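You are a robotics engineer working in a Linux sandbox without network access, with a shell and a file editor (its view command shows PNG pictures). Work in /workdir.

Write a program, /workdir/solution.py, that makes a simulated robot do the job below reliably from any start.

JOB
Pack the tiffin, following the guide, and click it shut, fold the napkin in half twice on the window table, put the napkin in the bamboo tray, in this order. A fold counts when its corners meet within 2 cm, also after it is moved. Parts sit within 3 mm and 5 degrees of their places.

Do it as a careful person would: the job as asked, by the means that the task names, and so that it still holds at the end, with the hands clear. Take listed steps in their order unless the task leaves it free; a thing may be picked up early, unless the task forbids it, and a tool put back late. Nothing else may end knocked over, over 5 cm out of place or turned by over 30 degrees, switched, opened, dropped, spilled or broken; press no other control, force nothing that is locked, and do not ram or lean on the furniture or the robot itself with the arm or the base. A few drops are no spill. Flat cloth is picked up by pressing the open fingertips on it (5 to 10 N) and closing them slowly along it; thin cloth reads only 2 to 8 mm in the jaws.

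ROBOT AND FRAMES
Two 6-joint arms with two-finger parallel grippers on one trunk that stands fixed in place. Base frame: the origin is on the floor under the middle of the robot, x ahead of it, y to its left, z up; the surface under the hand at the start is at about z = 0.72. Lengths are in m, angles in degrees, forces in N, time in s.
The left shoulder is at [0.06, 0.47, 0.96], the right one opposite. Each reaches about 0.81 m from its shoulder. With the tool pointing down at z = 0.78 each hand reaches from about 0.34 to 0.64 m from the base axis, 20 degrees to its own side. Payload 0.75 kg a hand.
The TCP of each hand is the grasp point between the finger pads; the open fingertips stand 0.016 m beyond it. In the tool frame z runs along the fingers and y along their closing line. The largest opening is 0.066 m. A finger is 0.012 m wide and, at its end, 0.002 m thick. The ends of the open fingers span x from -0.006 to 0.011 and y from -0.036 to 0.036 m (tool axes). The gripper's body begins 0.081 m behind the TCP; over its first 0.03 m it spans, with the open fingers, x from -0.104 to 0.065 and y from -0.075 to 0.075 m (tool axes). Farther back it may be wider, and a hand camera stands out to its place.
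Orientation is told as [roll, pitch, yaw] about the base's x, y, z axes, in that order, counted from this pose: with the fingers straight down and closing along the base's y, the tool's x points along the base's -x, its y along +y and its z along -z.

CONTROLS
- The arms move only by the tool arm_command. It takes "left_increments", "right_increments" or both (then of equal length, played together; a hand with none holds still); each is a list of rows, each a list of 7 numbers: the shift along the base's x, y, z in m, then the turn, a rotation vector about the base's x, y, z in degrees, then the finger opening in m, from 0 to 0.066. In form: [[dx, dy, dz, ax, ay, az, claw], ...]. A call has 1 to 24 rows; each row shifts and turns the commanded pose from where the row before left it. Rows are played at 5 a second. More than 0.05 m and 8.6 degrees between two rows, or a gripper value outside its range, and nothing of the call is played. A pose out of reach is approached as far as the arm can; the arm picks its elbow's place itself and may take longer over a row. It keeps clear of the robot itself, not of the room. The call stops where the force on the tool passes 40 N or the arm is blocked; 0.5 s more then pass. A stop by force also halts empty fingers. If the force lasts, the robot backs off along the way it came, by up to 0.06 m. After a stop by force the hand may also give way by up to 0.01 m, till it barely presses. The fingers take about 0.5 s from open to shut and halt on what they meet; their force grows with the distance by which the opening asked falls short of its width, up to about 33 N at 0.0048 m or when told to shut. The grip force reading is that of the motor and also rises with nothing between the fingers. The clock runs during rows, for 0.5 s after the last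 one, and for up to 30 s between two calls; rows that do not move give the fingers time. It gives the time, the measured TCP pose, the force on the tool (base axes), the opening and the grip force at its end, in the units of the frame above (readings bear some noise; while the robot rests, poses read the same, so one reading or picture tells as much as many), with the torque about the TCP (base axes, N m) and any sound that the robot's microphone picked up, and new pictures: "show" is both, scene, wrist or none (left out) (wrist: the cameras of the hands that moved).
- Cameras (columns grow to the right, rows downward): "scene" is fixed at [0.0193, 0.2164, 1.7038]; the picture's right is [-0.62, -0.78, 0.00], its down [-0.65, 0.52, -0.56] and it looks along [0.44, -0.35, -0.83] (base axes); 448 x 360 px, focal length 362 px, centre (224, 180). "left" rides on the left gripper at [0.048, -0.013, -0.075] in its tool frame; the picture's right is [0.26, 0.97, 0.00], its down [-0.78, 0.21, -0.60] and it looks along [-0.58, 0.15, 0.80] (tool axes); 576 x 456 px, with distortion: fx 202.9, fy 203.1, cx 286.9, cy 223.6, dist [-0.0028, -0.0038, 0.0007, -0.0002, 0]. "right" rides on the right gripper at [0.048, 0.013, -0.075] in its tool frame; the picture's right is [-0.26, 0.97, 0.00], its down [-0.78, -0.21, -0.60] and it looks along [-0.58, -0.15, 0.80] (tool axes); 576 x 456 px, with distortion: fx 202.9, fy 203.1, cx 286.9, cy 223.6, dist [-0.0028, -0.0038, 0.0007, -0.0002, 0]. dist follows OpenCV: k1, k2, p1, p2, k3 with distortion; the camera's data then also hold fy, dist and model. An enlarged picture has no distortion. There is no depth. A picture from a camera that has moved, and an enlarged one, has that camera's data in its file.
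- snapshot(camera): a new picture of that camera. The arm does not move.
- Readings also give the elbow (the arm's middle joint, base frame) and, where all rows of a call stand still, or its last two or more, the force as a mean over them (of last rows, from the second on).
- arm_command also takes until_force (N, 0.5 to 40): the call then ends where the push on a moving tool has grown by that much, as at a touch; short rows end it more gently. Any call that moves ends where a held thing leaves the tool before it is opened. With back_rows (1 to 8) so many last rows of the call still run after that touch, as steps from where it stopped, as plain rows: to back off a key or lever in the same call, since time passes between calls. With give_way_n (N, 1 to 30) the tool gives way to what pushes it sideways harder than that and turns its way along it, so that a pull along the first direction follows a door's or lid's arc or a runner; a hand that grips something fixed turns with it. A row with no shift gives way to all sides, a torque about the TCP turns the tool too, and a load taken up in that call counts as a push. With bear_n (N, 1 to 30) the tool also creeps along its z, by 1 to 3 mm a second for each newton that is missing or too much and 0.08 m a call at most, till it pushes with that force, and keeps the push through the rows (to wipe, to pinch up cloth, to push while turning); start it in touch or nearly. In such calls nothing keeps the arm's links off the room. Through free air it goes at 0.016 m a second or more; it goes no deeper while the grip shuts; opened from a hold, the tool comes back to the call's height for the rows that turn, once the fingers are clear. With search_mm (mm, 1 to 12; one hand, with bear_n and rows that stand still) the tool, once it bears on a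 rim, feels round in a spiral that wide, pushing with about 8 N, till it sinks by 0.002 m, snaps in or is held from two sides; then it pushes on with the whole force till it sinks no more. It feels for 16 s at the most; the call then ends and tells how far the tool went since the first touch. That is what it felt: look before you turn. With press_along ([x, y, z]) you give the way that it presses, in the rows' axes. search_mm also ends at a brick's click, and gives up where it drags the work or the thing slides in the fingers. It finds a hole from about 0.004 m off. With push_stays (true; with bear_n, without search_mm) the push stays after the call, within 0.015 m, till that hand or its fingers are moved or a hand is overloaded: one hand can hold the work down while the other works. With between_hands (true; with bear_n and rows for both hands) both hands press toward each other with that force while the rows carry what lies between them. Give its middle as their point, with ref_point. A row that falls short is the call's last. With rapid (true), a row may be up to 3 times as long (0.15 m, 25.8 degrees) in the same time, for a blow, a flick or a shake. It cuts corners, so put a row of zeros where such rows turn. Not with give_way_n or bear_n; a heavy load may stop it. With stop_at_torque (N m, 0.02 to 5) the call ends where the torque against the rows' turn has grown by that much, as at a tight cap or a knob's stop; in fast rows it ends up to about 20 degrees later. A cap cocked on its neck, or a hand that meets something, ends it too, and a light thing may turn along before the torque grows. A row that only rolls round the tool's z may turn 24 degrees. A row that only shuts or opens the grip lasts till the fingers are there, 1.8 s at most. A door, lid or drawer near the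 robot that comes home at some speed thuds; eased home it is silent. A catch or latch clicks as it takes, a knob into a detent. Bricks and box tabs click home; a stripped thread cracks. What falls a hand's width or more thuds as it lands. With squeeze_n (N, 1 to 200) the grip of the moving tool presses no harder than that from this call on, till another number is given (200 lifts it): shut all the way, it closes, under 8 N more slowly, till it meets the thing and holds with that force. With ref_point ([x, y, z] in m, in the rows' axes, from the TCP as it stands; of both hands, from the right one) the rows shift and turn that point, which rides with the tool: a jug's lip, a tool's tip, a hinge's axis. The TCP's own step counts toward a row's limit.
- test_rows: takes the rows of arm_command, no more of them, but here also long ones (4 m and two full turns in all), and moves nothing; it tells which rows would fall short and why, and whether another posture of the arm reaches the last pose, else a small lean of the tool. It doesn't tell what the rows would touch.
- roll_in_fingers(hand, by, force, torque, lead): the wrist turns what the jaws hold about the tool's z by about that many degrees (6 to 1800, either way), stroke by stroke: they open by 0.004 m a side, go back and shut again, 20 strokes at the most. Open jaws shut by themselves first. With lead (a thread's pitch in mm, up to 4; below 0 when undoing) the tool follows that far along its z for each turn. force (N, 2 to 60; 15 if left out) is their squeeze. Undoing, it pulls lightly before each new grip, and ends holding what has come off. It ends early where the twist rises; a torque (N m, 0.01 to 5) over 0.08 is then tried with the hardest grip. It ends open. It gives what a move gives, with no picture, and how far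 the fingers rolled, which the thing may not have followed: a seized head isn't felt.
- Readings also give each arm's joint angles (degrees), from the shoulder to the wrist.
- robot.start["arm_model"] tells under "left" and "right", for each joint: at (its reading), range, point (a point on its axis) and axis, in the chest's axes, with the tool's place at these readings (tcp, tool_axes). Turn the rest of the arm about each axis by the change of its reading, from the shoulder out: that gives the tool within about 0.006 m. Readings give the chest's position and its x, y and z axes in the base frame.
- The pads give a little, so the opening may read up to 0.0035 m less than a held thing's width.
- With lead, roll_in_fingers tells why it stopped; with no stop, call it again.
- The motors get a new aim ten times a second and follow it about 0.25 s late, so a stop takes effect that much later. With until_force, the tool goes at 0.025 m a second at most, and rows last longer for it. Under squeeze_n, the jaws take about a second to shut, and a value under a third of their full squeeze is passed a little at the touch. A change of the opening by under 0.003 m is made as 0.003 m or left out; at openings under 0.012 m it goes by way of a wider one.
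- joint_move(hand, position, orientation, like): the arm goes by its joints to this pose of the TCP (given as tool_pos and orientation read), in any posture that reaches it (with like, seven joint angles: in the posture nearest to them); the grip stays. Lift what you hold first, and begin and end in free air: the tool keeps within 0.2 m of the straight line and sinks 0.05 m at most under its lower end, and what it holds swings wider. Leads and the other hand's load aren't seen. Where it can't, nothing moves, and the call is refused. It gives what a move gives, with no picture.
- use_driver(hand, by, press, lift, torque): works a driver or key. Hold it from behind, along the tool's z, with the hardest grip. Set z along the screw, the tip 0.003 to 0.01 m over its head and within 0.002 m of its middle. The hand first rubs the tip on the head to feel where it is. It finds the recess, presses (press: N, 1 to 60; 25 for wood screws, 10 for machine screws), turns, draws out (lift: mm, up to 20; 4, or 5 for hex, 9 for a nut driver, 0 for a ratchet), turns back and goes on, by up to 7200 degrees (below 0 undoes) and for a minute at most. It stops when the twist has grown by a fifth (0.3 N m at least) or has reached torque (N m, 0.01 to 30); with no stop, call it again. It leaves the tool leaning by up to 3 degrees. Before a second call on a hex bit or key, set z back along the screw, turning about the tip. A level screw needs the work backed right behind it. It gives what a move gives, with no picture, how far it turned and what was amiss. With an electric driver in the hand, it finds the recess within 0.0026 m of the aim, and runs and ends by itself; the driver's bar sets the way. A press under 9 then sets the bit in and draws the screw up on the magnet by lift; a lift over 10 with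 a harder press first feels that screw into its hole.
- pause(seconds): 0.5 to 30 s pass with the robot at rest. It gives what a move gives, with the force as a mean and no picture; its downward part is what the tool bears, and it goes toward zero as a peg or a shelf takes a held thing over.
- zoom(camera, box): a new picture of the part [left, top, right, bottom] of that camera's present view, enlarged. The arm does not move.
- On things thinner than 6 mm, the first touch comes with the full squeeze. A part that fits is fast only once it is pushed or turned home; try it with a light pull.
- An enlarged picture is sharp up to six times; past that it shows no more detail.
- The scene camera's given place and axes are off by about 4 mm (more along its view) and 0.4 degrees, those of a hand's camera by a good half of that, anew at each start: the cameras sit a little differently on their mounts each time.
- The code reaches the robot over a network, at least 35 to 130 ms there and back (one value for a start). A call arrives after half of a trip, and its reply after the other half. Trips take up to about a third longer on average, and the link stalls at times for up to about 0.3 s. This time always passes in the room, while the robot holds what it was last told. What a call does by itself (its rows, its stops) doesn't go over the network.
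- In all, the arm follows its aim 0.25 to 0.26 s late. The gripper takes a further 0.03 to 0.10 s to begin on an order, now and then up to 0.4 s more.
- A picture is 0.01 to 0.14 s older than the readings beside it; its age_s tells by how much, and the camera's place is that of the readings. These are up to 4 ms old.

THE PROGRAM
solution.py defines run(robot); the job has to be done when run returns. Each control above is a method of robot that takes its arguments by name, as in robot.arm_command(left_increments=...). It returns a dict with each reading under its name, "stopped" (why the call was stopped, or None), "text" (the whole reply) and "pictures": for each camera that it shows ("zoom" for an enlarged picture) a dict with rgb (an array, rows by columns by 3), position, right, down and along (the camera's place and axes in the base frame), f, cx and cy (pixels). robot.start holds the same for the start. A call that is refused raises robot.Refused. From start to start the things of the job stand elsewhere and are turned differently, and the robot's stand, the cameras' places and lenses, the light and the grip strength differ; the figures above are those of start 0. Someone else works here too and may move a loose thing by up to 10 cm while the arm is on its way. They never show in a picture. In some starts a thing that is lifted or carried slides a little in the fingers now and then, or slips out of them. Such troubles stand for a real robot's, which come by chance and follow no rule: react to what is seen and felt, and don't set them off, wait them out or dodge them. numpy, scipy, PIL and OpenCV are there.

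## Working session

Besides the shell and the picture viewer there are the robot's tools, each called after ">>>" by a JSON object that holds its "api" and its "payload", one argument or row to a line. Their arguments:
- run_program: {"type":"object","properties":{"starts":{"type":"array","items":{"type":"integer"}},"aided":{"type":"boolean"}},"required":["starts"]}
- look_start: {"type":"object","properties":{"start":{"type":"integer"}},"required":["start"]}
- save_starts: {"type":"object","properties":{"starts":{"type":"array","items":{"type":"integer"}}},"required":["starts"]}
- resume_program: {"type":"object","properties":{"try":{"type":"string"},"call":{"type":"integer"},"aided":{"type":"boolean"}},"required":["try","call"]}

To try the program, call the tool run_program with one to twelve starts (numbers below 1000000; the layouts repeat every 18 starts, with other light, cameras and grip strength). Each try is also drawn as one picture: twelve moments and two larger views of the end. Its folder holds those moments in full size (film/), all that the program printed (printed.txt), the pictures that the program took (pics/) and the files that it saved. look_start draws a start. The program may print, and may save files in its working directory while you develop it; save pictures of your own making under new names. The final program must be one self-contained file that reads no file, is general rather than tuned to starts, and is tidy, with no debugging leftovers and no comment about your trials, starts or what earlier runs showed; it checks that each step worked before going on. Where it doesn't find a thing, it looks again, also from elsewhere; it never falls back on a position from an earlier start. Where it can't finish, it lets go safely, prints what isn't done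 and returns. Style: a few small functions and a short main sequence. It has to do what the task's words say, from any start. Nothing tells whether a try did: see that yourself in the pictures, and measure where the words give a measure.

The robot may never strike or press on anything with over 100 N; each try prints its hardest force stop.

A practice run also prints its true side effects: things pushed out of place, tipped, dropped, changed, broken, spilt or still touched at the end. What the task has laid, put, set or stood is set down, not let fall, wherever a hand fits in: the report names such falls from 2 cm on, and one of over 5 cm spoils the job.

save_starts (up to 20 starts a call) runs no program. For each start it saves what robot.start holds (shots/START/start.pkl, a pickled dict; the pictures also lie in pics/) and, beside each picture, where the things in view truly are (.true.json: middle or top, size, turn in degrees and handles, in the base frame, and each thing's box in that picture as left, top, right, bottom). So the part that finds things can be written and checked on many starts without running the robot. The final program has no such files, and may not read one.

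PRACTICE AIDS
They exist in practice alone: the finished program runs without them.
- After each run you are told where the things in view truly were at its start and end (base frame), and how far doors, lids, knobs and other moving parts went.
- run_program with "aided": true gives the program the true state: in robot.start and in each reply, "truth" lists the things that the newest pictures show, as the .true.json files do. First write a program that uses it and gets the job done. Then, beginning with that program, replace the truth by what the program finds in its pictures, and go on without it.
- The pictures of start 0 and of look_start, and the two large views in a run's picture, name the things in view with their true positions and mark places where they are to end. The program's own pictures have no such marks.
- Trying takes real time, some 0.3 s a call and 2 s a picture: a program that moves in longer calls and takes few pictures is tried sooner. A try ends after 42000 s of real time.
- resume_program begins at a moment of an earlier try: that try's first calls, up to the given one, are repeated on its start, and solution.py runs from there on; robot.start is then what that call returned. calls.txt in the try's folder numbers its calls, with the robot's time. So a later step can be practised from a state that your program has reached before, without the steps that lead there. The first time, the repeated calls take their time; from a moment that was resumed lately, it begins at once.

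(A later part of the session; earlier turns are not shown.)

```bash
cd /workdir && cat build.sh; cat > a.py <<'E'
import pickle,numpy as np
from lib import *
class Rb: pass
r=Rb(); r.start=pickle.load(open('shots/0/start.pkl','rb'))
R,L=Arm(r,'right'),Arm(r,'left')
np.set_printoptions(suppress=True,precision=2,linewidth=200)
print(np.degrees(R.limits).T)
for c in [(.3975,.041),(.40,.02),(.39,.0)]:
  for lean in (.4,.25,.1):
    for h in (0,.09,.15,.2):
        a=np.radians(-60); rot=hand_pose(a,lean,a+np.pi); p,rr=R.reaching(np.array([*c,.72+h]),rot); q=R.posture(p,rr,0)
        print(c,lean,h,np.degrees(np.linalg.norm(turn_between(rot,rr))).round(),None if q is None else np.degrees(q))
E
python3 a.py
```

```text
#!/bin/bash
# usage: build.sh [tail]   (default: src/90_main.py)
cd /workdir; cat src/[1-8]*.py > lib.py; cat lib.py ${1:-src/90_main.py} > solution.py; python3 -m py_compile solution.py
[[-175. -104.    2. -175. -105. -175.]
 [ 175.   70.  178.  175.  126.  175.]]
(0.3975, 0.041) 0.4 0 2.0 [48.66 64.27 49.54 25.95 58.93 96.06]
(0.3975, 0.041) 0.4 0.09 0.0 [ 48.77  57.56  44.66  22.93  71.49 102.57]
(0.3975, 0.041) 0.4 0.15 2.0 [ 48.66  51.74  44.67  22.85  74.8  103.85]
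(0.3975, 0.041) 0.4 0.2 5.0 [ 48.55  48.03  42.52  22.86  78.16 105.16]
(0.3975, 0.041) 0.25 0 5.0 [ 51.43  63.58  48.91  16.19  58.62 103.48]
(0.3975, 0.041) 0.25 0.09 2.0 [ 51.5   57.66  42.56  14.22  72.64 107.79]
(0.3975, 0.041) 0.25 0.15 5.0 [ 51.43  52.05  42.19  14.18  76.25 108.64]
(0.3975, 0.041) 0.25 0.2 9.0 [ 51.28  45.67  45.41  14.73  74.93 108.1 ]
(0.3975, 0.041) 0.1 0 7.0 [ 54.29  63.85  47.11   6.4   59.94 111.17]
(0.3975, 0.041) 0.1 0.09 7.0 [ 54.29  55.72  45.5    5.91  69.62 112.33]
(0.3975, 0.041) 0.1 0.15 9.0 [ 54.26  50.15  44.97   5.88  73.42 112.69]
(0.3975, 0.041) 0.1 0.2 11.0 [ 54.22  46.63  42.4    5.88  77.2  113.05]
(0.4, 0.02) 0.4 0 0.0 [47.17 62.43 53.01 25.49 60.03 95.12]
(0.4, 0.02) 0.4 0.09 0.0 [47.17 53.41 52.82 23.64 68.41 99.37]
(0.4, 0.02) 0.4 0.15 0.0 [ 47.17  49.69  48.25  22.59  76.03 102.78]
(0.4, 0.02) 0.4 0.2 0.0 [ 47.17  48.61  40.73  22.02  84.   106.1 ]
(0.4, 0.02) 0.25 0 0.0 [ 50.08  63.77  47.95  15.03  64.04 103.93]
(0.4, 0.02) 0.25 0.09 0.0 [ 50.08  55.44  46.69  14.09  73.33 106.52]
(0.4, 0.02) 0.25 0.15 0.0 [ 50.08  52.64  40.53  13.62  82.03 108.71]
(0.4, 0.02) 0.25 0.2 5.0 [ 49.92  46.17  43.7   14.1   80.84 108.24]
(0.4, 0.02) 0.1 0 2.0 [ 52.96  64.06  46.21   5.96  65.29 110.53]
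(0.4, 0.02) 0.1 0.09 2.0 [ 52.96  56.08  44.34   5.6   75.1  111.59]
(0.4, 0.02) 0.1 0.15 5.0 [ 52.93  50.56  43.61   5.61  79.04 111.94]
(0.4, 0.02) 0.1 0.2 7.0 [ 52.89  47.15  40.72   5.65  83.03 112.3 ]
(0.39, 0.0) 0.4 0 0.0 [46.51 57.58 63.17 26.99 55.53 91.73]
(0.39, 0.0) 0.4 0.09 0.0 [46.51 48.18 63.01 24.57 64.14 96.53]
(0.39, 0.0) 0.4 0.15 0.0 [ 46.51  43.85  59.23  23.23  71.55 100.08]
(0.39, 0.0) 0.4 0.2 0.0 [ 46.51  41.75  53.41  22.42  78.86 103.25]
(0.39, 0.0) 0.25 0 0.0 [ 49.54  58.29  59.29  15.92  58.52 101.61]
(0.39, 0.0) 0.25 0.09 0.0 [ 49.54  49.47  58.3   14.62  67.99 104.5 ]
(0.39, 0.0) 0.25 0.15 0.0 [ 49.54  45.73  53.61  13.94  76.17 106.69]
(0.39, 0.0) 0.25 0.2 0.0 [ 49.54  44.4   46.48  13.6   84.39 108.73]
(0.39, 0.0) 0.1 0 0.0 [ 52.58  60.28  53.86   5.95  63.76 110.01]
(0.39, 0.0) 0.1 0.09 0.0 [ 52.58  51.97  52.23   5.56  73.65 111.08]
(0.39, 0.0) 0.1 0.15 0.0 [ 52.58  48.87  46.51   5.38  82.43 111.93]
(0.39, 0.0) 0.1 0.2 2.0 [ 52.55  45.36  43.62   5.44  86.52 112.28]
```

```bash
cd /workdir && cat t_common.py t_naph.py t16.py > t.py; ./build.sh t.py; sed -i 's/^    except Trouble as e: print(.TROUBLE.,e)$/    except Trouble as e:\n        print("TROUBLE",e)\n        if DRY: print(np.degrees(R.q),R.pos,np.degrees(L.q),L.pos); raise/' t16.py;  cat t_common.py t_naph.py t16.py > t.py; ./build.sh t.py; AT=".4,.07" YAW=0 DRY=1 python3 dry.py 0 2>&1 | tail -30
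```

```text
calib 547 0.22
calibL 808 0.09
ph [0, 0] TROUBLE the right arm cannot reach [0.408 0.021 0.933]
[ 54.028  41.499  44.457   0.131  89.244 -35.447] [ 0.384 -0.011  0.957] [ 31.881  -4.565 114.757  -0.12   70.551  60.466] [0.333 0.301 0.967]
Traceback (most recent call last):
  File "/workdir/dry.py", line 35, in <module>
    G['run'](r); print('dry ok',r.t,r.calls)
    ~~~~~~~~^^^
  File "solution.py", line 1560, in run
    L.move(P(.3,.3,.95)); d.calib(); b=d.board.copy(); calibL(d); napkin_steps(d,(1,2))
                                                                  ~~~~~~~~~~~~^^^^^^^^^
  File "solution.py", line 1553, in napkin_steps
    box,_=survey(R,FIRST_END-.06*heading(FIRST_WAY),FIRST_WAY); second_fold(L,R,box,reds[1]); park(L)
                                                                ~~~~~~~~~~~^^^^^^^^^^^^^^^^^
  File "solution.py", line 1395, in second_fold
    press_astride(hover({right: pose}, box, red), red)
                  ~~~~~^^^^^^^^^^^^^^^^^^^^^^^^^
  File "solution.py", line 1222, in hover
    settle({arm: arm.reaching(pos + rot @ TIP + height * UP, rot) for arm, (pos, rot) in poses.items()}, height / 8)
    ~~~~~~^^^^^^^^^^^^^^^^^^^^^^^^^^^^^^^^^^^^^^^^^^^^^^^^^^^^^^^^^^^^^^^^^^^^^^^^^^^^^^^^^^^^^^^^^^^^^^^^^^^^^^^^^^
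  File "solution.py", line 270, in settle
    sweep({arm: [goal] for arm, goal in goals.items()})
    ~~~~~^^^^^^^^^^^^^^^^^^^^^^^^^^^^^^^^^^^^^^^^^^^^^^
  File "solution.py", line 264, in sweep
    return follow(poses)
  File "solution.py", line 243, in follow
    raise Mishap(f"the {arm.side} arm cannot reach {np.round(way[-1][0], 3)}")
<run_path>.Mishap: the right arm cannot reach [0.408 0.021 0.933]
```

```bash
cd /workdir && python3 - <<'E'
s=open('src/70_napkin.py').read()
s=s.replace('''    for height in (0.2, 0.09):
        settle({arm: arm.reaching(pos + rot @ TIP + height * UP, rot) for arm, (pos, rot) in poses.items()}, height / 8)
''','''    for arm, (pos, rot) in poses.items():
        arm.move(*arm.reaching(pos + rot @ TIP + 0.18 * UP, rot))
    settle({arm: arm.reaching(pos + rot @ TIP + 0.09 * UP, rot) for arm, (pos, rot) in poses.items()}, 0.01)
''')
open('src/70_napkin.py','w').write(s)
E
cat t_common.py t_naph.py t16.py > t.py; ./build.sh t.py; AT=".4,.07" YAW=0 DRY=1 python3 dry.py 0 2>&1 | tail -30
```

```text
calib 547 0.22
calibL 808 0.09
ph [0, 0] dry ok 163.4000000000001 70
```

>>> {"api": "run_program", "payload": {
  "starts": [3,4],
  "aided": true
}}

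```text
start 3: the program ran to its end; ended at 223 s after 148 calls; force stops 0; side effects: none; picture: runs/063_start3/film.png
truly, at the start (base frame, m): yellow rice tin middle [0.53, -0.465, 0.752], turned -90.0 degrees; roti roll middle [0.294, -0.465, 0.739], turned 0.0 degrees; roti roll middle [0.354, -0.465, 0.739], turned 0.0 degrees; roti roll middle [0.426, -0.442, 0.739], turned 148.0 degrees; laddoo sweet middle [0.501, -0.255, 0.747], turned -90.0 degrees; laddoo sweet middle [0.501, -0.33, 0.747], turned -90.0 degrees; laddoo sweet middle [0.593, -0.206, 0.747], turned 36.0 degrees; laddoo sweet middle [0.569, -0.33, 0.747], turned -90.0 degrees; red tiffin tin middle [0.335, -0.602, 0.752], turned -90.0 degrees; green tiffin tin middle [0.42, -0.728, 0.755], turned -90.0 degrees; tiffin lid middle [0.52, -0.615, 0.744], turned -90.0 degrees; napkin middle [0.433, 0.092, 0.72], its own corners [[0.309, 0.237, 0.721], [0.288, -0.022, 0.721], [0.55, -0.046, 0.721], [0.571, 0.213, 0.722]], 100% lying open; window table top [0.605, -0.45, 0.72], turned -90.0 degrees; tray top [0.367, -0.265, 0.733], turned -88.0 degrees; bamboo tray middle [0.367, -0.265, 0.739], turned -88.0 degrees; blue board middle [0.435, -0.49, 0.724], turned -90.0 degrees
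truly, at the end (base frame, m): yellow rice tin middle [0.53, -0.465, 0.752], turned -90.0 degrees; roti roll middle [0.294, -0.465, 0.739], turned 0.0 degrees; roti roll middle [0.354, -0.465, 0.739], turned 0.0 degrees; roti roll middle [0.426, -0.442, 0.739], turned 148.0 degrees; laddoo sweet middle [0.501, -0.255, 0.747], turned -90.0 degrees; laddoo sweet middle [0.501, -0.33, 0.747], turned -90.0 degrees; laddoo sweet middle [0.593, -0.206, 0.747], turned 36.0 degrees; laddoo sweet middle [0.569, -0.33, 0.747], turned -90.0 degrees; red tiffin tin middle [0.335, -0.602, 0.752], turned -90.0 degrees; green tiffin tin middle [0.42, -0.728, 0.755], turned -90.0 degrees; tiffin lid middle [0.52, -0.615, 0.744], turned -90.0 degrees; napkin middle [0.376, 0.022, 0.731], its own corners [[0.41, 0.102, 0.721], [0.36, 0.103, 0.721], [0.375, 0.1, 0.721], [0.426, 0.088, 0.721]], 25% lying open; window table top [0.605, -0.45, 0.72], turned -90.0 degrees; tray top [0.367, -0.265, 0.733], turned -88.0 degrees; bamboo tray middle [0.367, -0.265, 0.739], turned -88.0 degrees
calib 285 0.25
calibL 407 0.08
box [438,94] [257,259] -5 ph [-1, -13] hov [[-1,-1]] hov [[-4,1]] l+0r-1 shut [[0,3],[-3,-1]] w 2.2 2.2 w 2.2 1.9 hang [[0],[-6]] down [[-10,0],[-19,1]] left [[-10,0],[-19,1]] MAX1 19 t=113
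box [412,24] [130,260] -61 hov [[1,0]] r-1 edge [7,0] [-58,3] hump [126,124,123,123] in [126,123,122,123] clamp [126,123,121,123] shut [] w 2.2 2.6 w 2.2 2.6 hang [[5,-9,2]]   !! t=190.0 ['left hand out of reach, approached as far as the arm can: row 11 (row 11: joint 4 at its end (1 is at the shou']
  !! t=190.8 ['left hand out of reach, approached as far as the arm can: row 1 (row 1: joint 4 at its end (1 is at the should']
  !! t=191.6 ['left hand out of reach, approached as far as the arm can: row 1 (row 1: joint 4 at its end (1 is at the should']
  !! t=192.3 ['left hand out of reach, approached as far as the arm can: row 1 (row 1: joint 4 at its end (1 is at the should']
  !! t=193.1 ['left hand out of reach, approached as far as the arm can: row 1 (row 1: joint 4 at its end (1 is at the should']
  !! t=194.4 ['left hand out of reach, approached as far as the arm can: row 1 (row 1: joint 4 at its end (1 is at the should']
down [[42,-10,-2],[-28,15,-6]] left [[38,-8,-3],[-34,16,-5]] MAX2 68 t=216

start 4: the program ran to its end; ended at 231 s after 203 calls; force stops 0; side effects: none; picture: runs/063_start4/film.png
truly, at the start (base frame, m): yellow rice tin middle [0.528, -0.429, 0.752], turned -90.0 degrees; roti roll middle [0.309, -0.409, 0.739], turned 97.0 degrees; roti roll middle [0.431, -0.532, 0.739], turned -172.0 degrees; roti roll middle [0.412, -0.43, 0.739], turned 0.0 degrees; laddoo sweet middle [0.498, -0.219, 0.747], turned -90.0 degrees; laddoo sweet middle [0.498, -0.294, 0.747], turned -90.0 degrees; laddoo sweet middle [0.593, -0.217, 0.747], turned 163.0 degrees; laddoo sweet middle [0.593, -0.297, 0.747], turned -177.0 degrees; red tiffin tin middle [0.333, -0.567, 0.752], turned -90.0 degrees; green tiffin tin middle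 [0.419, -0.693, 0.755], turned -90.0 degrees; tiffin lid middle [0.518, -0.579, 0.744], turned -90.0 degrees; napkin middle [0.361, 0.124, 0.72], its own corners [[0.215, 0.247, 0.721], [0.236, -0.013, 0.721], [0.498, 0.005, 0.721], [0.477, 0.264, 0.722]], 100% lying open; window table top [0.605, -0.45, 0.72], turned -90.0 degrees; tray top [0.364, -0.257, 0.733], turned -90.0 degrees; bamboo tray middle [0.364, -0.257, 0.739], turned -90.0 degrees; blue board middle [0.433, -0.455, 0.724], turned -90.0 degrees
truly, at the end (base frame, m): yellow rice tin middle [0.528, -0.429, 0.752], turned -90.0 degrees; roti roll middle [0.309, -0.409, 0.739], turned 97.0 degrees; roti roll middle [0.431, -0.532, 0.739], turned -172.0 degrees; roti roll middle [0.412, -0.43, 0.739], turned 0.0 degrees; laddoo sweet middle [0.498, -0.219, 0.747], turned -90.0 degrees; laddoo sweet middle [0.498, -0.294, 0.747], turned -90.0 degrees; laddoo sweet middle [0.593, -0.217, 0.747], turned 163.0 degrees; laddoo sweet middle [0.593, -0.297, 0.747], turned -177.0 degrees; red tiffin tin middle [0.333, -0.567, 0.752], turned -90.0 degrees; green tiffin tin middle [0.419, -0.693, 0.755], turned -90.0 degrees; tiffin lid middle [0.518, -0.579, 0.744], turned -90.0 degrees; napkin middle [0.347, 0.097, 0.721], its own corners [[0.24, 0.248, 0.721], [0.205, -0.01, 0.721], [0.456, -0.043, 0.721], [0.476, 0.215, 0.722]], 97% lying open; window table top [0.605, -0.45, 0.72], turned -90.0 degrees; tray top [0.364, -0.257, 0.733], turned -90.0 degrees; bamboo tray middle [0.364, -0.257, 0.739], turned -90.0 degrees
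calib 287 0.32
calibL 521 0.16
box [365,127] [254,256] 4 ph [1, -12] hov [[-5,0]] hov [[-5,-2]] l-2r-2 l+2 l+2 shut [[-1,3],[-12,7]] w 2.2 3.0 l+5r+4 l-8r+8 l-2r-3 r+5 shut [[-13,-12],[-1,-14]] w 3.7 2.6 l-12r-7 l-7r-0 l-5 l+2 shut [[-7,-6],[-11,5]] w 0.0 1.9 TROUBLE the napkin is not in the fingers
```

```bash
cd /workdir && ls runs/063_start3 runs/063_start4; cat mont.py; python3 - <<'E'
import pickle,cv2,numpy as np
st=pickle.load(open('runs/063_start3/state.pkl','rb'))
print([(i,e['tag'],e['side'][0]) for i,e in enumerate(st['log'])])
L=[e for e in st['log'] if e['tag'] in('hump','in','clamp','down')]
ims=[e['pic']['rgb'][...,::-1] for e in L if e['side']=='left']
ims=[cv2.resize(i[60:400,80:500],None,fx=1.5,fy=1.5) for i in ims]
cv2.imwrite('v/a.png',np.vstack([np.hstack(ims[:2]),np.hstack(ims[2:4])]))
E
```

```text
runs/063_start3:
calls.txt
film
film.png
pics
printed.txt
solution.py
state.pkl
z_00_hang.png
z_01_down.png
z_02_left.png
z_03_hang.png
z_04_down.png
z_05_left.png

runs/063_start4:
calls.txt
film
film.png
pics
printed.txt
solution.py
state.pkl
import sys,glob
from PIL import Image, ImageDraw
def mont(fs,out='v/a.png',cols=3,w=448):
    ims=[Image.open(f).convert('RGB') if isinstance(f,str) else Image.fromarray(f) for f in fs]
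    h=max(int(im.size[1]*w/im.size[0]) for im in ims)
    cols=min(cols,len(ims))
    W=Image.new('RGB',(w*cols,h*((len(ims)+cols-1)//cols)))
    for i,im in enumerate(ims):
        im=im.resize((w,int(im.size[1]*w/im.size[0])),Image.LANCZOS)
        if isinstance(fs[i],str): ImageDraw.Draw(im).text((3,3),fs[i].split('/')[-1],fill=(255,255,0))
        W.paste(im,((i%cols)*w,(i//cols)*h))
    W.save(out)
if __name__=='__main__':
    cols=int(sys.argv[1]); w=int(sys.argv[2])
    mont(sys.argv[3:],cols=cols,w=w)
[(0, 'survey', 'r'), (1, 'survey', 'r'), (2, 'survey', 'r'), (3, 'survey', 'r'), (4, 'survey', 'r'), (5, 'survey', 'r'), (6, 'right', 'r'), (7, 'right', 'r'), (8, 'left', 'l'), (9, 'left', 'l'), (10, 'left', 'l'), (11, 'left', 'l'), (12, 'left', 'l'), (13, '', 'l'), (14, '', 'l'), (15, '', 'l'), (16, '', 'r'), (17, '', 'l'), (18, '', 'r'), (19, '', 'l'), (20, '', 'r'), (21, 'lifted', 'l'), (22, 'lifted', 'r'), (23, '', 'r'), (24, '', 'r'), (25, '', 'r'), (26, '', 'r'), (27, '', 'l'), (28, 'hump', 'l'), (29, 'hump', 'r'), (30, 'in', 'l'), (31, 'in', 'r'), (32, 'clamp', 'l'), (33, 'clamp', 'r'), (34, 'lifted', 'l'), (35, 'lifted', 'r'), (36, 'down', 'l'), (37, 'down', 'r')]
```

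View /workdir/v/a.png

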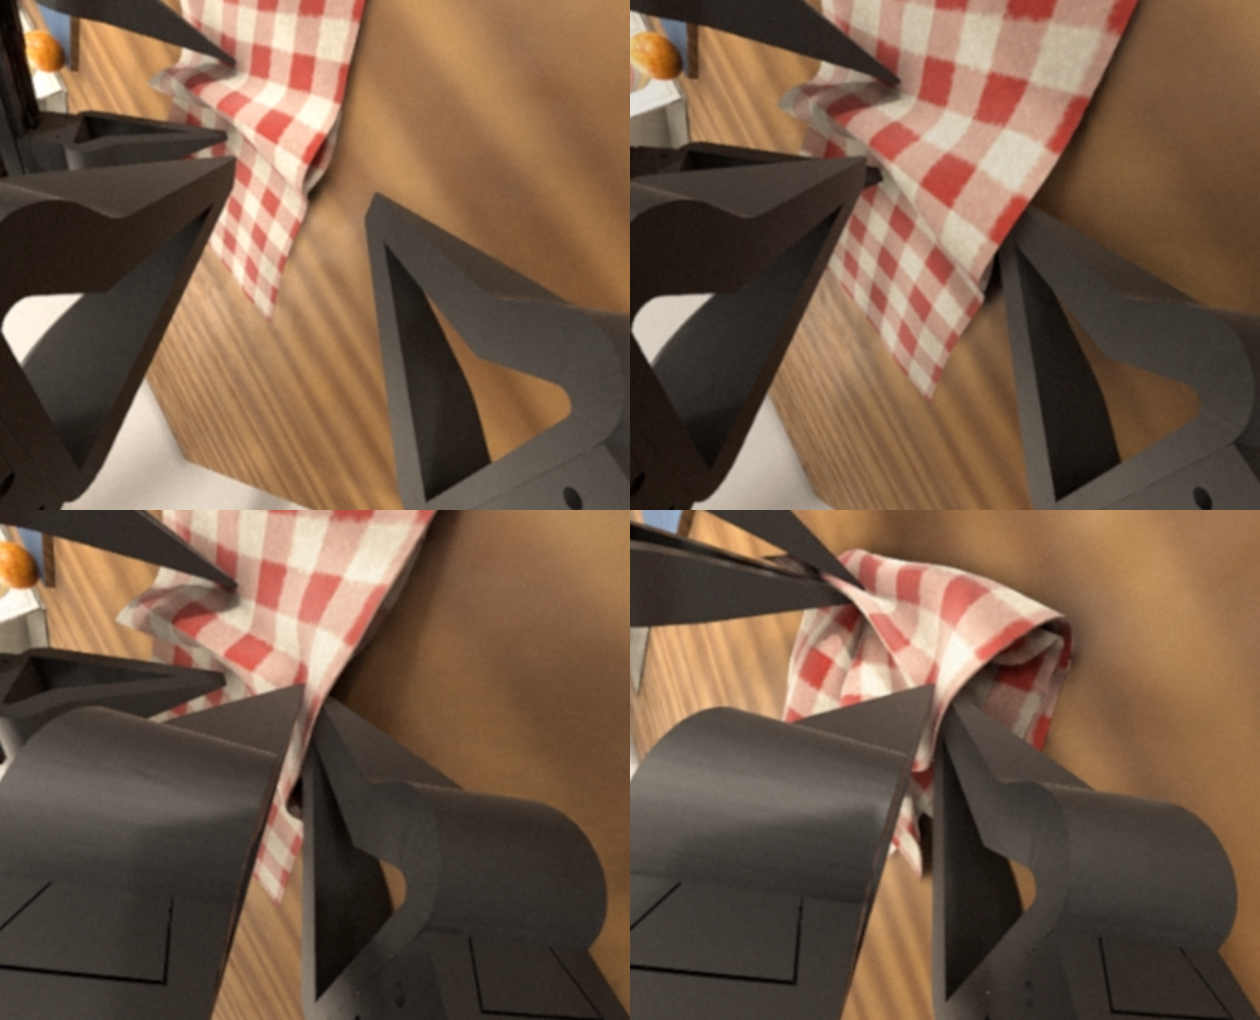

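```bash
cd /workdir && python3 mont.py 3 520 runs/063_start3/z_0*.png; tail -32 runs/063_start3/calls.txt | cut -c1-200
```

```text
117 174.3 s arm_command
118 175.1 s arm_command
119 181.1 s arm_command
120 182.0 s arm_command
121 182.9 s arm_command
122 182.9 s snapshot
123 183.0 s snapshot
124 187.0 s arm_command
125 187.1 s zoom
126 190.0 s arm_command
127 190.8 s arm_command
128 191.6 s arm_command
129 192.3 s arm_command
130 193.1 s arm_command
131 194.4 s arm_command
132 195.5 s arm_command
133 196.3 s arm_command
134 197.2 s arm_command
135 198.0 s arm_command
136 198.8 s arm_command
137 199.5 s arm_command
138 199.6 s zoom
139 199.6 s snapshot
140 199.7 s snapshot
141 209.1 s arm_command
142 211.7 s arm_command
143 213.0 s arm_command
144 214.6 s arm_command
145 215.8 s arm_command
146 215.8 s zoom
147 221.2 s arm_command
148 223.4 s arm_command
```

View /workdir/v/a.png

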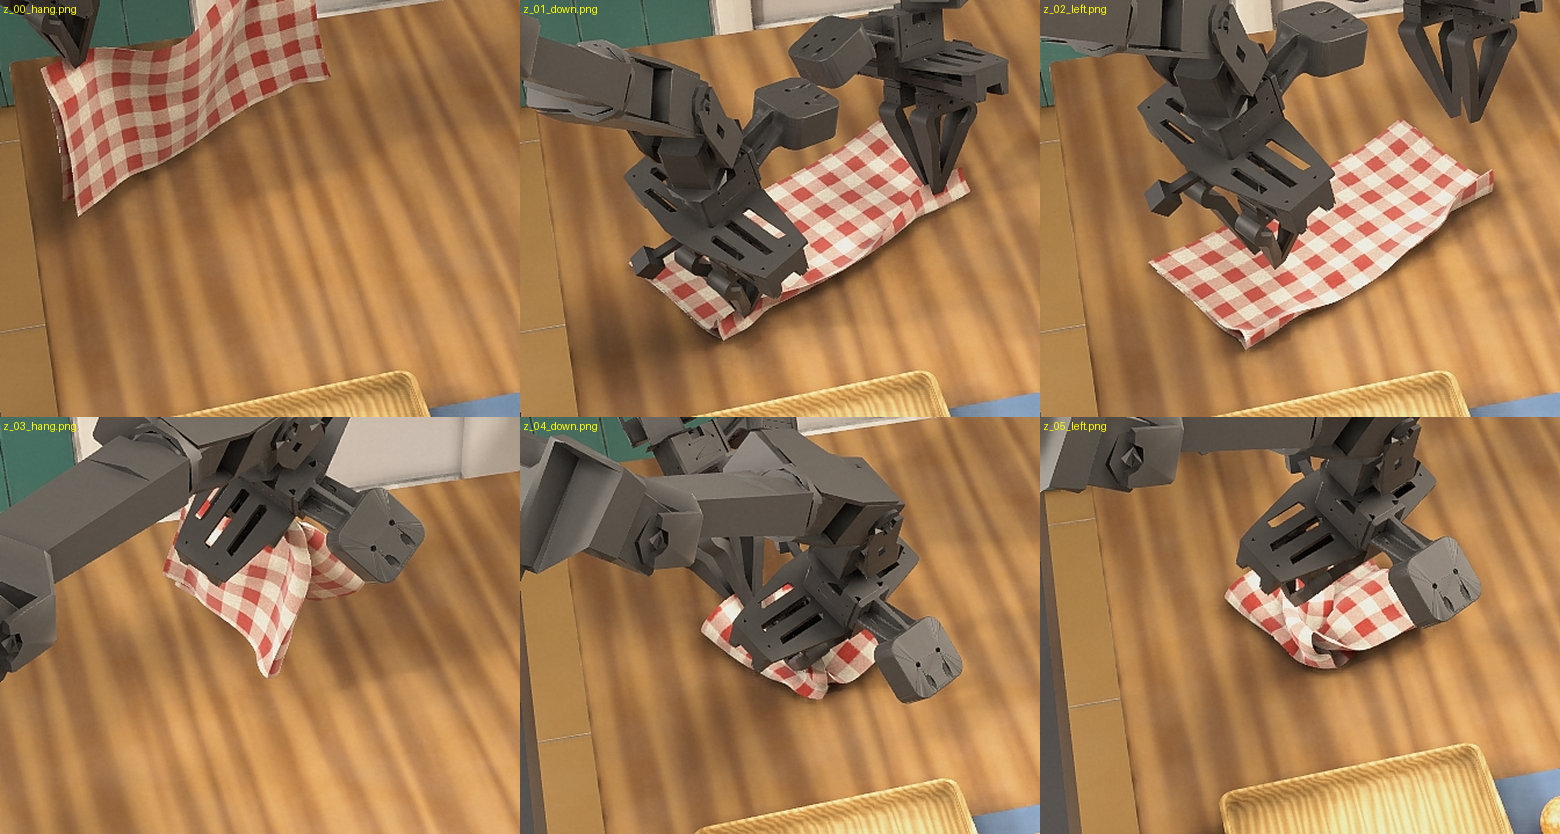

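```bash
cd /workdir && python3 - <<'E'
import pickle,cv2,numpy as np
np.set_printoptions(suppress=True,precision=1,linewidth=200)
st=pickle.load(open('runs/063_start3/state.pkl','rb'))
for e in st['log'][26:]:
    t=[o for o in e['truth'] if o['name']=='napkin']
    print(e['tag'],e['side'][0],np.degrees(e['q']),(np.array(t[0]['own_corners'])*1e3).round().astype(int).tolist() if t else '')
print(st['model']['left']['range'],st['model']['left']['at'])
E
sed -n 95,118p runs/063_start3/calls.txt | cut -c1-100 | paste -sd' '
```

```text
 r [46.1 64.4 48.5 25.  63.1 94. ] [[491, 149, 721], [264, 21, 723], [269, 12, 721], [499, 133, 721]]
 l [ 44.8  30.3 123.7 147.4  20.4 -69.1] [[491, 149, 721], [264, 21, 723], [269, 12, 721], [499, 133, 721]]
hump l [ 44.8  30.3 123.7 147.4  20.4 -69.1] [[493, 139, 721], [273, 20, 723], [278, 12, 721], [499, 122, 721]]
hump r [46.2 64.4 48.5 25.2 62.9 94.2] [[493, 139, 721], [273, 20, 723], [278, 12, 721], [499, 122, 721]]
in l [ 46.2  39.6 110.4 143.5  17.  -63.3] [[493, 139, 721], [273, 22, 723], [279, 14, 721], [499, 122, 721]]
in r [46.2 64.4 48.5 25.2 62.9 94.2] [[493, 139, 721], [273, 22, 723], [279, 14, 721], [499, 122, 721]]
clamp l [ 46.   39.8 112.3 146.5  18.6 -66.9] [[493, 139, 721], [273, 22, 723], [279, 16, 721], [499, 122, 721]]
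clamp r [46.2 64.4 48.5 25.2 62.9 94.2] [[493, 139, 721], [273, 22, 723], [279, 16, 721], [499, 122, 721]]
lifted l [ 46.2  35.6 113.3 140.1  16.  -60.1] [[484, 104, 721], [276, 34, 722], [281, 25, 721], [499, 83, 721]]
lifted r [46.9 58.9 54.3 23.7 63.  94.7] [[484, 104, 721], [276, 34, 722], [281, 26, 721], [498, 83, 721]]
down l [ 50.5  38.  115.7 148.9  21.  -53.7] [[400, 110, 722], [351, 102, 721], [366, 102, 721], [418, 97, 722]]
down r [47.8 54.2 67.6 26.2 57.3 86.2] [[400, 110, 722], [351, 102, 721], [366, 102, 721], [418, 97, 722]]
[[-175.0, 175.0], [-104.0, 70.0], [0.0, 0.0], [2.0, 178.0], [-175.0, 175.0], [-105.0, 126.0], [-175.0, 175.0]] [66.99, 55.16, 0.0, 22.19, 0.07, 103.83, 66.62]
95 155.0 s snapshot 96 157.2 s arm_command 97 157.2 s snapshot 98 157.3 s snapshot 99 159.1 s arm_command 100 159.9 s arm_command 101 161.1 s arm_command 102 161.1 s snapshot 103 161.2 s snapshot 104 162.5 s arm_command 105 163.8 s arm_command 106 164.5 s arm_command 107 164.6 s snapshot 108 164.6 s snapshot 109 168.2 s arm_command 110 169.0 s arm_command 111 169.8 s arm_command 112 170.6 s arm_command 113 171.3 s arm_command 114 172.1 s arm_command 115 172.8 s arm_command 116 173.6 s arm_command 117 174.3 s arm_command 118 175.1 s arm_command
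```

```bash
cd /workdir && grep -h "left\b\|MAX1" runs/059_*/printed.txt | cut -c1-260; cat > a.py <<'E'
import pickle,numpy as np
from lib import *
class Rb: pass
r=Rb(); r.start=pickle.load(open('shots/0/start.pkl','rb'))
R,L=Arm(r,'right'),Arm(r,'left')
np.set_printoptions(suppress=True,precision=0,linewidth=200)
for a in (-55,-75,-90):
  a=np.radians(a); rot=hand_pose(a+np.pi/2,.78,a); print(np.degrees(a))
  for c in [(.365,.1,.725),(.365,.1,.87),(.45,.14,.87),(.42,.12,.81),(.34,.06,.74)]:
        p,rr=tip_pose(np.array(c),rot); q=L.posture(p,rr,0); p2,r2=L.reaching(np.array(c),rot,a)
        print('  ',np.array(c)*1e3,None if q is None else np.degrees(q),np.degrees(np.linalg.norm(turn_between(rot,r2))).round())
E
python3 a.py
```

```text
box [404,162] [271,265] -2 ph [-2, 14] hov [[-2,-1],[0,4]] l-3r+4 l-3r+7 l-3r+4 l+3r+4 shut [[-1,-3],[1,9]] w 3.6 3.1 l+0r+2 shut [[-7,-8],[-12,6]] w 0.0 1.9 l-2r+0 shut [[-5,-11],[-10,7]] w 1.0 2.4   !! t=169.3 ['stopped in row 2 (left hand): the held thing l
TROUBLE stopped in row 2 (left hand): the held thing left the tool; the commanded pose is now the measured one
box [520,137] [282,279] 11 ph [0, 7] rest [-91,-57] rest [-14,-5] rest [-14,-5] rest [-14,-5] box [429,93] [271,267] 9 hov [[3,-4],[-1,7]] l+3r+1 l+2 l+1 shut [[-1,3],[0,-1]] w 1.6 2.4 w 1.6 1.6 hang [[-4],[-6]] down [[3,2],[-3,1]] left [[3,1],[-3,1]] MAX1 3 t
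box [395,34] [150,273] 7 hov [[-15,-2]] r-5 r-13 r-12 r-9 up6 shut [[-8,8]] w 3.6 w 3.2 hang [[8,2,-5]] down [[19,6,1],[39,-2,3]] left [[19,6,1],[40,-2,4]] MAX2 49 t=246
box [400,8] [182,153] -13 hov [[-11,0]] up4 shut [] w 3.2 down [[2,8,1],[45,3,4]] left [[7,5,3],[49,0,6]] MAX3 55 t=292
box [352,82] [288,266] -3 ph [-10, 14] hov [[12,-3],[8,3]] l+5r+5 l-1r+1 shut [[-3,1],[-1,1]] w 1.5 2.2 w 1.5 2.2 hang [[0],[-6]] down [[3,1],[-4,0]] left [[3,1],[-4,0]] MAX1 4 t=121
box [395,29] [153,265] 9 hov [[-12,-2]] r-3 r-3 r-7 r-11 up5 shut [[-10,14]] w 2.2 w 2.2 hang [[-5,19,1]] down [[16,30,15],[2,2,3]] left [[16,30,15],[2,2,2]] MAX2 46 t=207
box [360,6] [136,135] -6 hov [[1,-4]] up5 shut [] w 2.5 down [[1,22,-3],[7,6,6]] left [[1,22,-1],[7,6,6]] MAX3 26 t=259
box [457,131] [280,278] 16 ph [5, 8] rest [-31,-52] rest [-5,-6] rest [-5,-6] rest [-5,-6] box [429,86] [274,276] 12 hov [[8,-2],[-7,13]] l+9r+4 l-2r+14 r+8 r+14 shut [[-5,-1],[9,-12]] w 2.5 3.7 l-1r+14 r-5 r+1 shut [[-7,-8],[0,3]] w 3.4 2.2 l-4r-14 l+8r-0 l-4
box [386,3] [133,315] 4 hov [[0,4]] r+12 r-0 up6 shut [[6,-2]] w 2.2 w 2.2 hang [[-16,10,-43]] down [[-2,6,-46],[-9,-19,-25]] left [[-1,6,-46],[-10,-17,-27]] MAX2 59 t=327
box [435,92] [272,267] -5 ph [-3, 13] hov [[1,-4],[1,7]] l+0r+2 shut [[-1,3],[-1,1]] w 2.2 3.3 w 1.9 1.9 hang [[1],[-7]] down [[7,1],[-5,1]] left [[7,1],[-4,1]] MAX1 7 t=111
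box [386,32] [137,270] 8 hov [[0,1]] r+1 up7 shut [[4,-7]] w 2.2 w 2.2 hang [[11,7,-12]] down [[20,8,-8],[-11,-2,-4]] left [[20,7,-7],[-11,-1,-4]] MAX2 30 t=175
box [376,13] [145,152] -4 hov [[-11,0]] up5 shut [] w 4.1 down [[16,16,-11],[-7,10,-1]] left [[8,9,-5],[-4,10,1]] MAX3 21 t=224
box [353,123] [288,266] 4 ph [-11, 13] hov [[7,-4],[9,7]] l-1r+1 shut [[-2,2],[-1,1]] w 2.2 2.6 w 2.2 1.9 hang [[0],[-5]] down [[9,3],[-4,2]] left [[9,3],[-4,2]] MAX1 10 t=112
box [390,32] [138,271] 8 hov [[-3,1]] r-2 up6 shut [[5,-7]] w 2.2 w 2.2 hang [[15,12,-13]] down [[24,12,-9],[-3,0,-3]] left [[25,11,-8],[-3,1,-4]] MAX2 36 t=169
box [374,13] [144,154] -3 hov [[-12,1]] up3 shut [] w 2.6 down [[25,14,-7],[1,5,1]] left [[21,13,-4],[-1,5,1]] MAX3 33 t=222
-55.0
   [365. 100. 725.] None 0.0
   [365. 100. 870.] None 0.0
   [450. 140. 870.] [ 34.  18. 115.  74.  16.   1.] 0.0
   [420. 120. 810.] [ 39.  25. 119. 125.  14. -47.] 0.0
   [340.  60. 740.] None 0.0
-75.0
   [365. 100. 725.] [ 40.  39. 119. 122.  29. -63.] 0.0
   [365. 100. 870.] [ 40.  15. 119.  76.  25. -11.] 0.0
   [450. 140. 870.] [ 27.  22. 108.  65.  35.  -8.] 0.0
   [420. 120. 810.] [ 32.  28. 113.  84.  29. -27.] 0.0
   [340.  60. 740.] [ 47.  37. 117. 127.  24. -60.] 0.0
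-90.0
   [365. 100. 725.] [ 35.  41. 112.  94.  35. -50.] 0.0
   [365. 100. 870.] [ 35.  19. 113.  66.  39. -15.] 0.0
   [450. 140. 870.] [ 24.  27.  99.  58.  49. -14.] 0.0
   [420. 120. 810.] [ 29.  32. 105.  69.  42. -25.] 0.0
   [340.  60. 740.] [ 42.  39. 111.  97.  32. -46.] 0.0
```

```bash
cd /workdir && python3 - <<'E'
import pickle,cv2,numpy as np
np.set_printoptions(suppress=True,precision=1,linewidth=200)
st=pickle.load(open('runs/063_start4/state.pkl','rb'))
for i,e in enumerate(st['log'][15:28]):
    t=[o for o in e['truth'] if o['name']=='napkin']
    print(i+15,e['side'][0],round(e['width']*1e3,1),(np.array(t[0]['own_corners'])*1e3).round().astype(int).tolist() if t else '')
ims=[st['log'][i]['pic']['rgb'][...,::-1] for i in (20,21,18,22)]
ims=[cv2.resize(i[100:340,120:460],None,fx=2,fy=2) for i in ims]
cv2.imwrite('v/a.png',np.vstack([np.hstack(ims[:2]),np.hstack(ims[2:4])]))
E
```

```text
15 l 40.0 [[215, 247, 721], [236, -13, 721], [498, 5, 721], [477, 264, 722]]
16 r 40.0 [[215, 247, 721], [236, -13, 721], [498, 5, 721], [477, 264, 722]]
17 l 40.3 [[216, 247, 721], [239, -13, 721], [498, 6, 721], [477, 265, 722]]
18 r 40.0 [[216, 247, 721], [239, -13, 721], [498, 6, 721], [477, 265, 722]]
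19 l 40.3 [[215, 247, 721], [239, -13, 721], [499, 9, 721], [474, 268, 722]]
20 l 40.3 [[212, 247, 721], [239, -12, 721], [499, 11, 721], [472, 270, 722]]
21 l 2.2 [[227, 242, 721], [266, -16, 721], [473, 2, 721], [458, 262, 722]]
22 r 3.0 [[227, 242, 721], [266, -16, 721], [473, 2, 721], [458, 262, 722]]
23 l 40.0 [[218, 241, 721], [239, -18, 721], [490, 1, 721], [466, 260, 722]]
24 r 40.0 [[218, 241, 721], [239, -18, 721], [490, 1, 721], [466, 260, 722]]
25 l 40.3 [[220, 240, 721], [233, -19, 721], [486, -5, 721], [465, 253, 722]]
26 r 40.0 [[220, 240, 721], [233, -19, 721], [486, -5, 721], [465, 253, 722]]
27 l 39.6 [[221, 240, 721], [230, -21, 721], [482, -13, 721], [468, 246, 722]]
```

View /workdir/v/a.png

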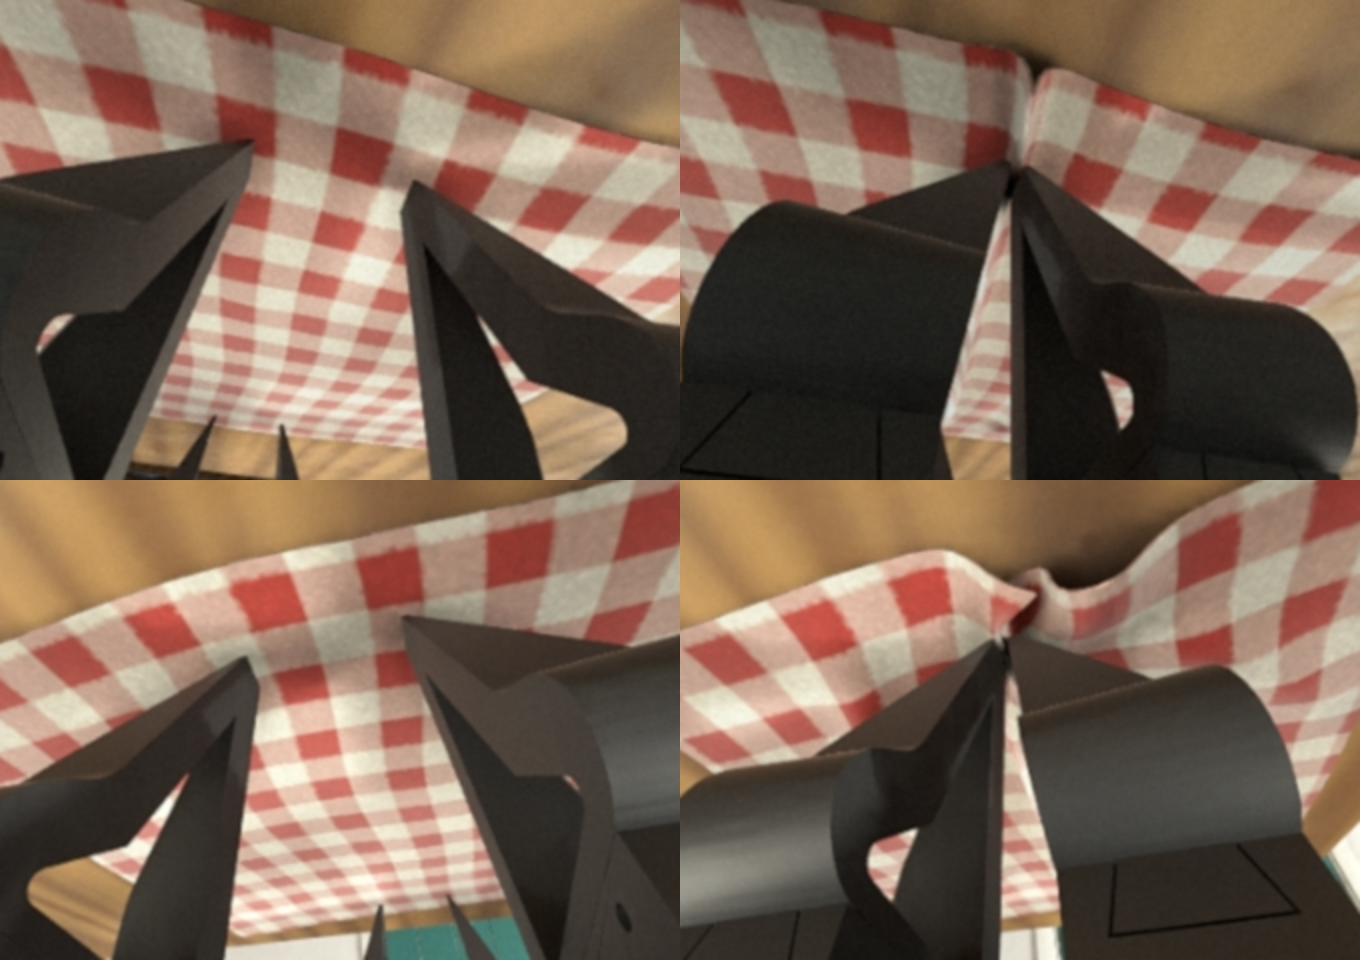

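```bash
cd /workdir && cp src/70_napkin.py old/70_napkin_C0.py && python3 - <<'E'
import re
s=open('src/70_napkin.py').read()
def sub(a,b):
    global s
    assert s.count(a)==1,a
    s=s.replace(a,b)
def redef(name,new):
    global s
    m=re.search(r'^def %s\(.*?(?=^def |\Z)'%name,s,re.S|re.M); s=s[:m.start()]+(new.strip('\n')+'\n\n\n' if new else '')+s[m.end():]
sub('np.array([0.43, -0.015, TABLE_Z]), np.radians(-60) ','np.array([0.41, 0.01, TABLE_Z]), np.radians(-78) ')
sub('np.array([0.36, 0.02, TABLE_Z]), np.radians(-145)','np.array([0.35, 0.02, TABLE_Z]), np.radians(-165)')
sub('DEPTH, HUMP = 0.005, 0.038\n','DEPTH, HUMP, BIAS1, BIAS2, BIAS3 = 0.005, 0.038, 0.005, 0.005, 0.013\nLine = namedtuple("Line", "red bias")           # a middle line: which way its red stripe lies, and how far beside it to aim\n')
redef('stripes','''
def stripes(view, point, across, span):
    """How far a point lies past the beginning of a red stripe, judged from the checks within a span of it."""
    a, b = np.meshgrid(np.arange(-span, span, 0.001), np.arange(-0.03, 0.03, 0.001))
    pixels = view.project(at(point, TABLE_Z + 0.001) + a[..., None] * across + b[..., None] * np.cross(UP, across))
    seen = sample(view.free, pixels) > 0.5
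    rgb, phases = sample(view.rgb, pixels)[seen], 2 * np.pi / CHECKS * np.c_[a[seen], b[seen]]
    waves = np.linalg.lstsq(np.c_[np.sin(phases), np.cos(phases), np.ones(len(rgb))], rgb @ [1, -2, 1] / (rgb.sum(1) + 20), rcond=None)[0]
    return np.arctan2(waves[2], waves[0]) * CHECKS / (2 * np.pi)


def way_to(line, view, point):
    """The shift that takes a point nearby to its aim beside a middle line."""
    return -line.red * stripes(view, point - line.bias, line.red, 0.042)
''')
sub('def hover(poses, box, red=None):','def hover(poses, box, line=None):')
sub('''        if red is not None:
            shift = shift - red * stripes(view, pos + shift + rot @ TIP, red, (-0.042, 0.042))
''','''        if line:
            shift = shift + line.bias + way_to(line, view, pos + shift + line.bias + rot @ TIP)
''')
redef('press_astride','''
def press_astride(poses, line):
    """Press the fingertips on, evenly on both sides of a middle line."""
    for tolerance in (0.003, 0.004, CHECKS):
        press_on(poses)
        shifts = {arm: way_to(line, look(arm), arm.tip) for arm in poses}
        DEBUG("pressed", {arm: shift @ unit(line.bias) for arm, shift in shifts.items()})
        poses = {arm: (pos + shifts[arm], rot) for arm, (pos, rot) in poses.items() if np.linalg.norm(shifts[arm]) > tolerance}
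        if not poses:
            return
        lift_off(poses, 0.016)
''')
redef('drawn_in','')
redef('pinch_layer','''
def pinch_layer(arms):
    """With the fingertips pressed on, pinch up a single layer."""
    stroke(arms, [*np.linspace(0.036, 0.012, 7), 0, 0, 0])
    for _ in range(3):
        if halted := [arm for arm in arms if arm.width > 0.004]:
            DEBUG("shut", arms, [])
            stroke(halted, (0.026, 0.026, 0, 0, 0))
    DEBUG("shut", arms, [])
    if min(arm.width for arm in arms) < 0.0005:
        raise Mishap("the napkin is not in the fingers")
''')
sub('''    pinch_layer(hover(poses, box, red * box.axes[0]), red * box.axes[0])
''','''    line = Line(red * box.axes[0], -BIAS1 * box.axes[0])
    press_astride(hover(poses, box, line), line)
    pinch_layer(poses)
''')
sub('FIRST_END, FIRST_WAY, 0.16)','FIRST_END, FIRST_WAY, 0.16, 0.147)')
sub('def drape(holds, ahead, end, toward, run):','def drape(holds, ahead, end, toward, run, drop):')
sub('* k + 0.143 * UP','* k + drop * UP')
redef('second_fold','''
def second_fold(left, right, box, red):
    """Hump the doubled napkin, take both layers of its open edge by their faces, let the ends hang, and draw them out."""
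    (inward, across), back = box.axes, box.angle + np.pi
    right.opening, left.opening, line = 0.062, 0.044, Line(red * across, BIAS2 * across)
    pose = right.reaching(box.middle + DEPTH * inward, hand_pose(box.angle, 0.4, back), back)
    press_astride(hover({right: pose}, box, line), line)
    edge, rot = box.middle - inward * box.sides[0] / 2, hand_pose(box.angle + np.pi / 2, 0.78, box.angle)
    edge = edge + across * ((right.tip - edge) @ across)
    for out, rise in ((0.08, 0.1), (0.035, 0.03)):
        left.move(*jaw_pose(edge - out * inward + rise * UP, rot, left.opening), within=0.004)
    view = look(left)
    shift = Cloth([view], edge, 0.06).recentre(box) - box.middle
    edge = edge + inward * (shift @ inward)
    edge = edge + way_to(line, view, edge + 0.032 * inward) + (BIAS3 - BIAS2) * across
    DEBUG("edge", shift, edge - box.middle, box)
    stroke([right], np.linspace(0.062, HUMP, 8)[1:])
    DEBUG("see", "hump")
    for way, rise in ((-0.012, 0.005), (0.011, 0.004)):
        left.move(*jaw_pose(edge + way * inward + rise * UP, rot, left.opening), step=0.008, within=0.002)
    DEBUG("see", "in")
    for left.opening, way, rise in ((0.03, 0.012, 0.006), (0.016, 0.014, 0.01), (0.0, 0.016, 0.016)):
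        left.move(*jaw_pose(edge + way * inward + rise * UP, rot, left.opening), step=0.006)
    DEBUG("see", "clamp")
    pinch_layers(right, 0.018, 0.006)
    DEBUG("shut", [left, right], [])
    half = at(left.tip - right.tip, 0) * 0.49
    drape({left: (half + 0.004 * UP, rot), right: (-half, pose[1])}, box.angle - np.pi / 2, SECOND_END, SECOND_WAY, 0.14, 0.153)
    DEBUG("see", "down")
    let_go([right], SECOND_WAY)
    left.grip(0.012, 2)
    left.move(left.pos - 0.035 * unit(at(left.rot[:, 2], 0)), step=0.008)
    left.move(left.pos + 0.08 * away(left.rot))
    DEBUG("left", SECOND_WAY)
''')
open('src/70_napkin.py','w').write(s)
t=open('t_naph.py').read()
t=t.replace('(-.1,.1)','.1').replace(',drawn_in=lambda *a:np.zeros(2)','').replace("p('shut',m(a[1]),'w'","p('w'")
open('t_naph.py','w').write(t)
E
cat t_common.py t_naph.py t16.py > t.py; ./build.sh t.py; for a in .4,.07 .36,.12 .44,.09; do for y in -.3 0 .3; do AT=$a YAW=$y DRY=1 python3 dry.py 0 2>&1 | grep -E "TROUBLE|dry ok|Error"; done; done
```

```text
ph [0, 0] dry ok 164.2000000000001 71
ph [0, 0] dry ok 164.8000000000001 72
ph [0, 0] TROUBLE the right arm cannot reach [0.478 0.188 0.883]
    G['run'](r); print('dry ok',r.t,r.calls)
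ph [0, 0] dry ok 164.80000000000007 71
ph [0, 0] dry ok 165.2000000000001 72
ph [0, 0] TROUBLE the right arm cannot reach [0.478 0.188 0.883]
    G['run'](r); print('dry ok',r.t,r.calls)
ph [0, 0] dry ok 164.60000000000008 71
ph [0, 0] dry ok 164.2000000000001 71
    G['run'](r); print('dry ok',r.t,r.calls)
AttributeError: 'NoneType' object has no attribute 'items'
```

```bash
cd /workdir && sed -i 's/TABLE_Z), wrap(toward - ahead, np.pi)/TABLE_Z), wrap(toward - ahead)/; s/bearing(half) + np.pi \/ 2, FIRST_END/bearing(half) - np.pi \/ 2, FIRST_END/' src/70_napkin.py; cat t_common.py t_naph.py t16.py > t.py; ./build.sh t.py; for a in .4,.07 .36,.12; do for y in -.3 0 .3; do AT=$a YAW=$y DRY=1 python3 dry.py 0 2>&1 | grep -E "TROUBLE|dry ok|Error"; done; done
```

```text
ph [0, 0] dry ok 164.2000000000001 71
ph [0, 0] dry ok 164.8000000000001 72
ph [0, 0] dry ok 166.2000000000001 72
ph [0, 0] dry ok 164.80000000000007 71
ph [0, 0] dry ok 165.2000000000001 72
ph [0, 0] dry ok 166.4000000000001 72
```

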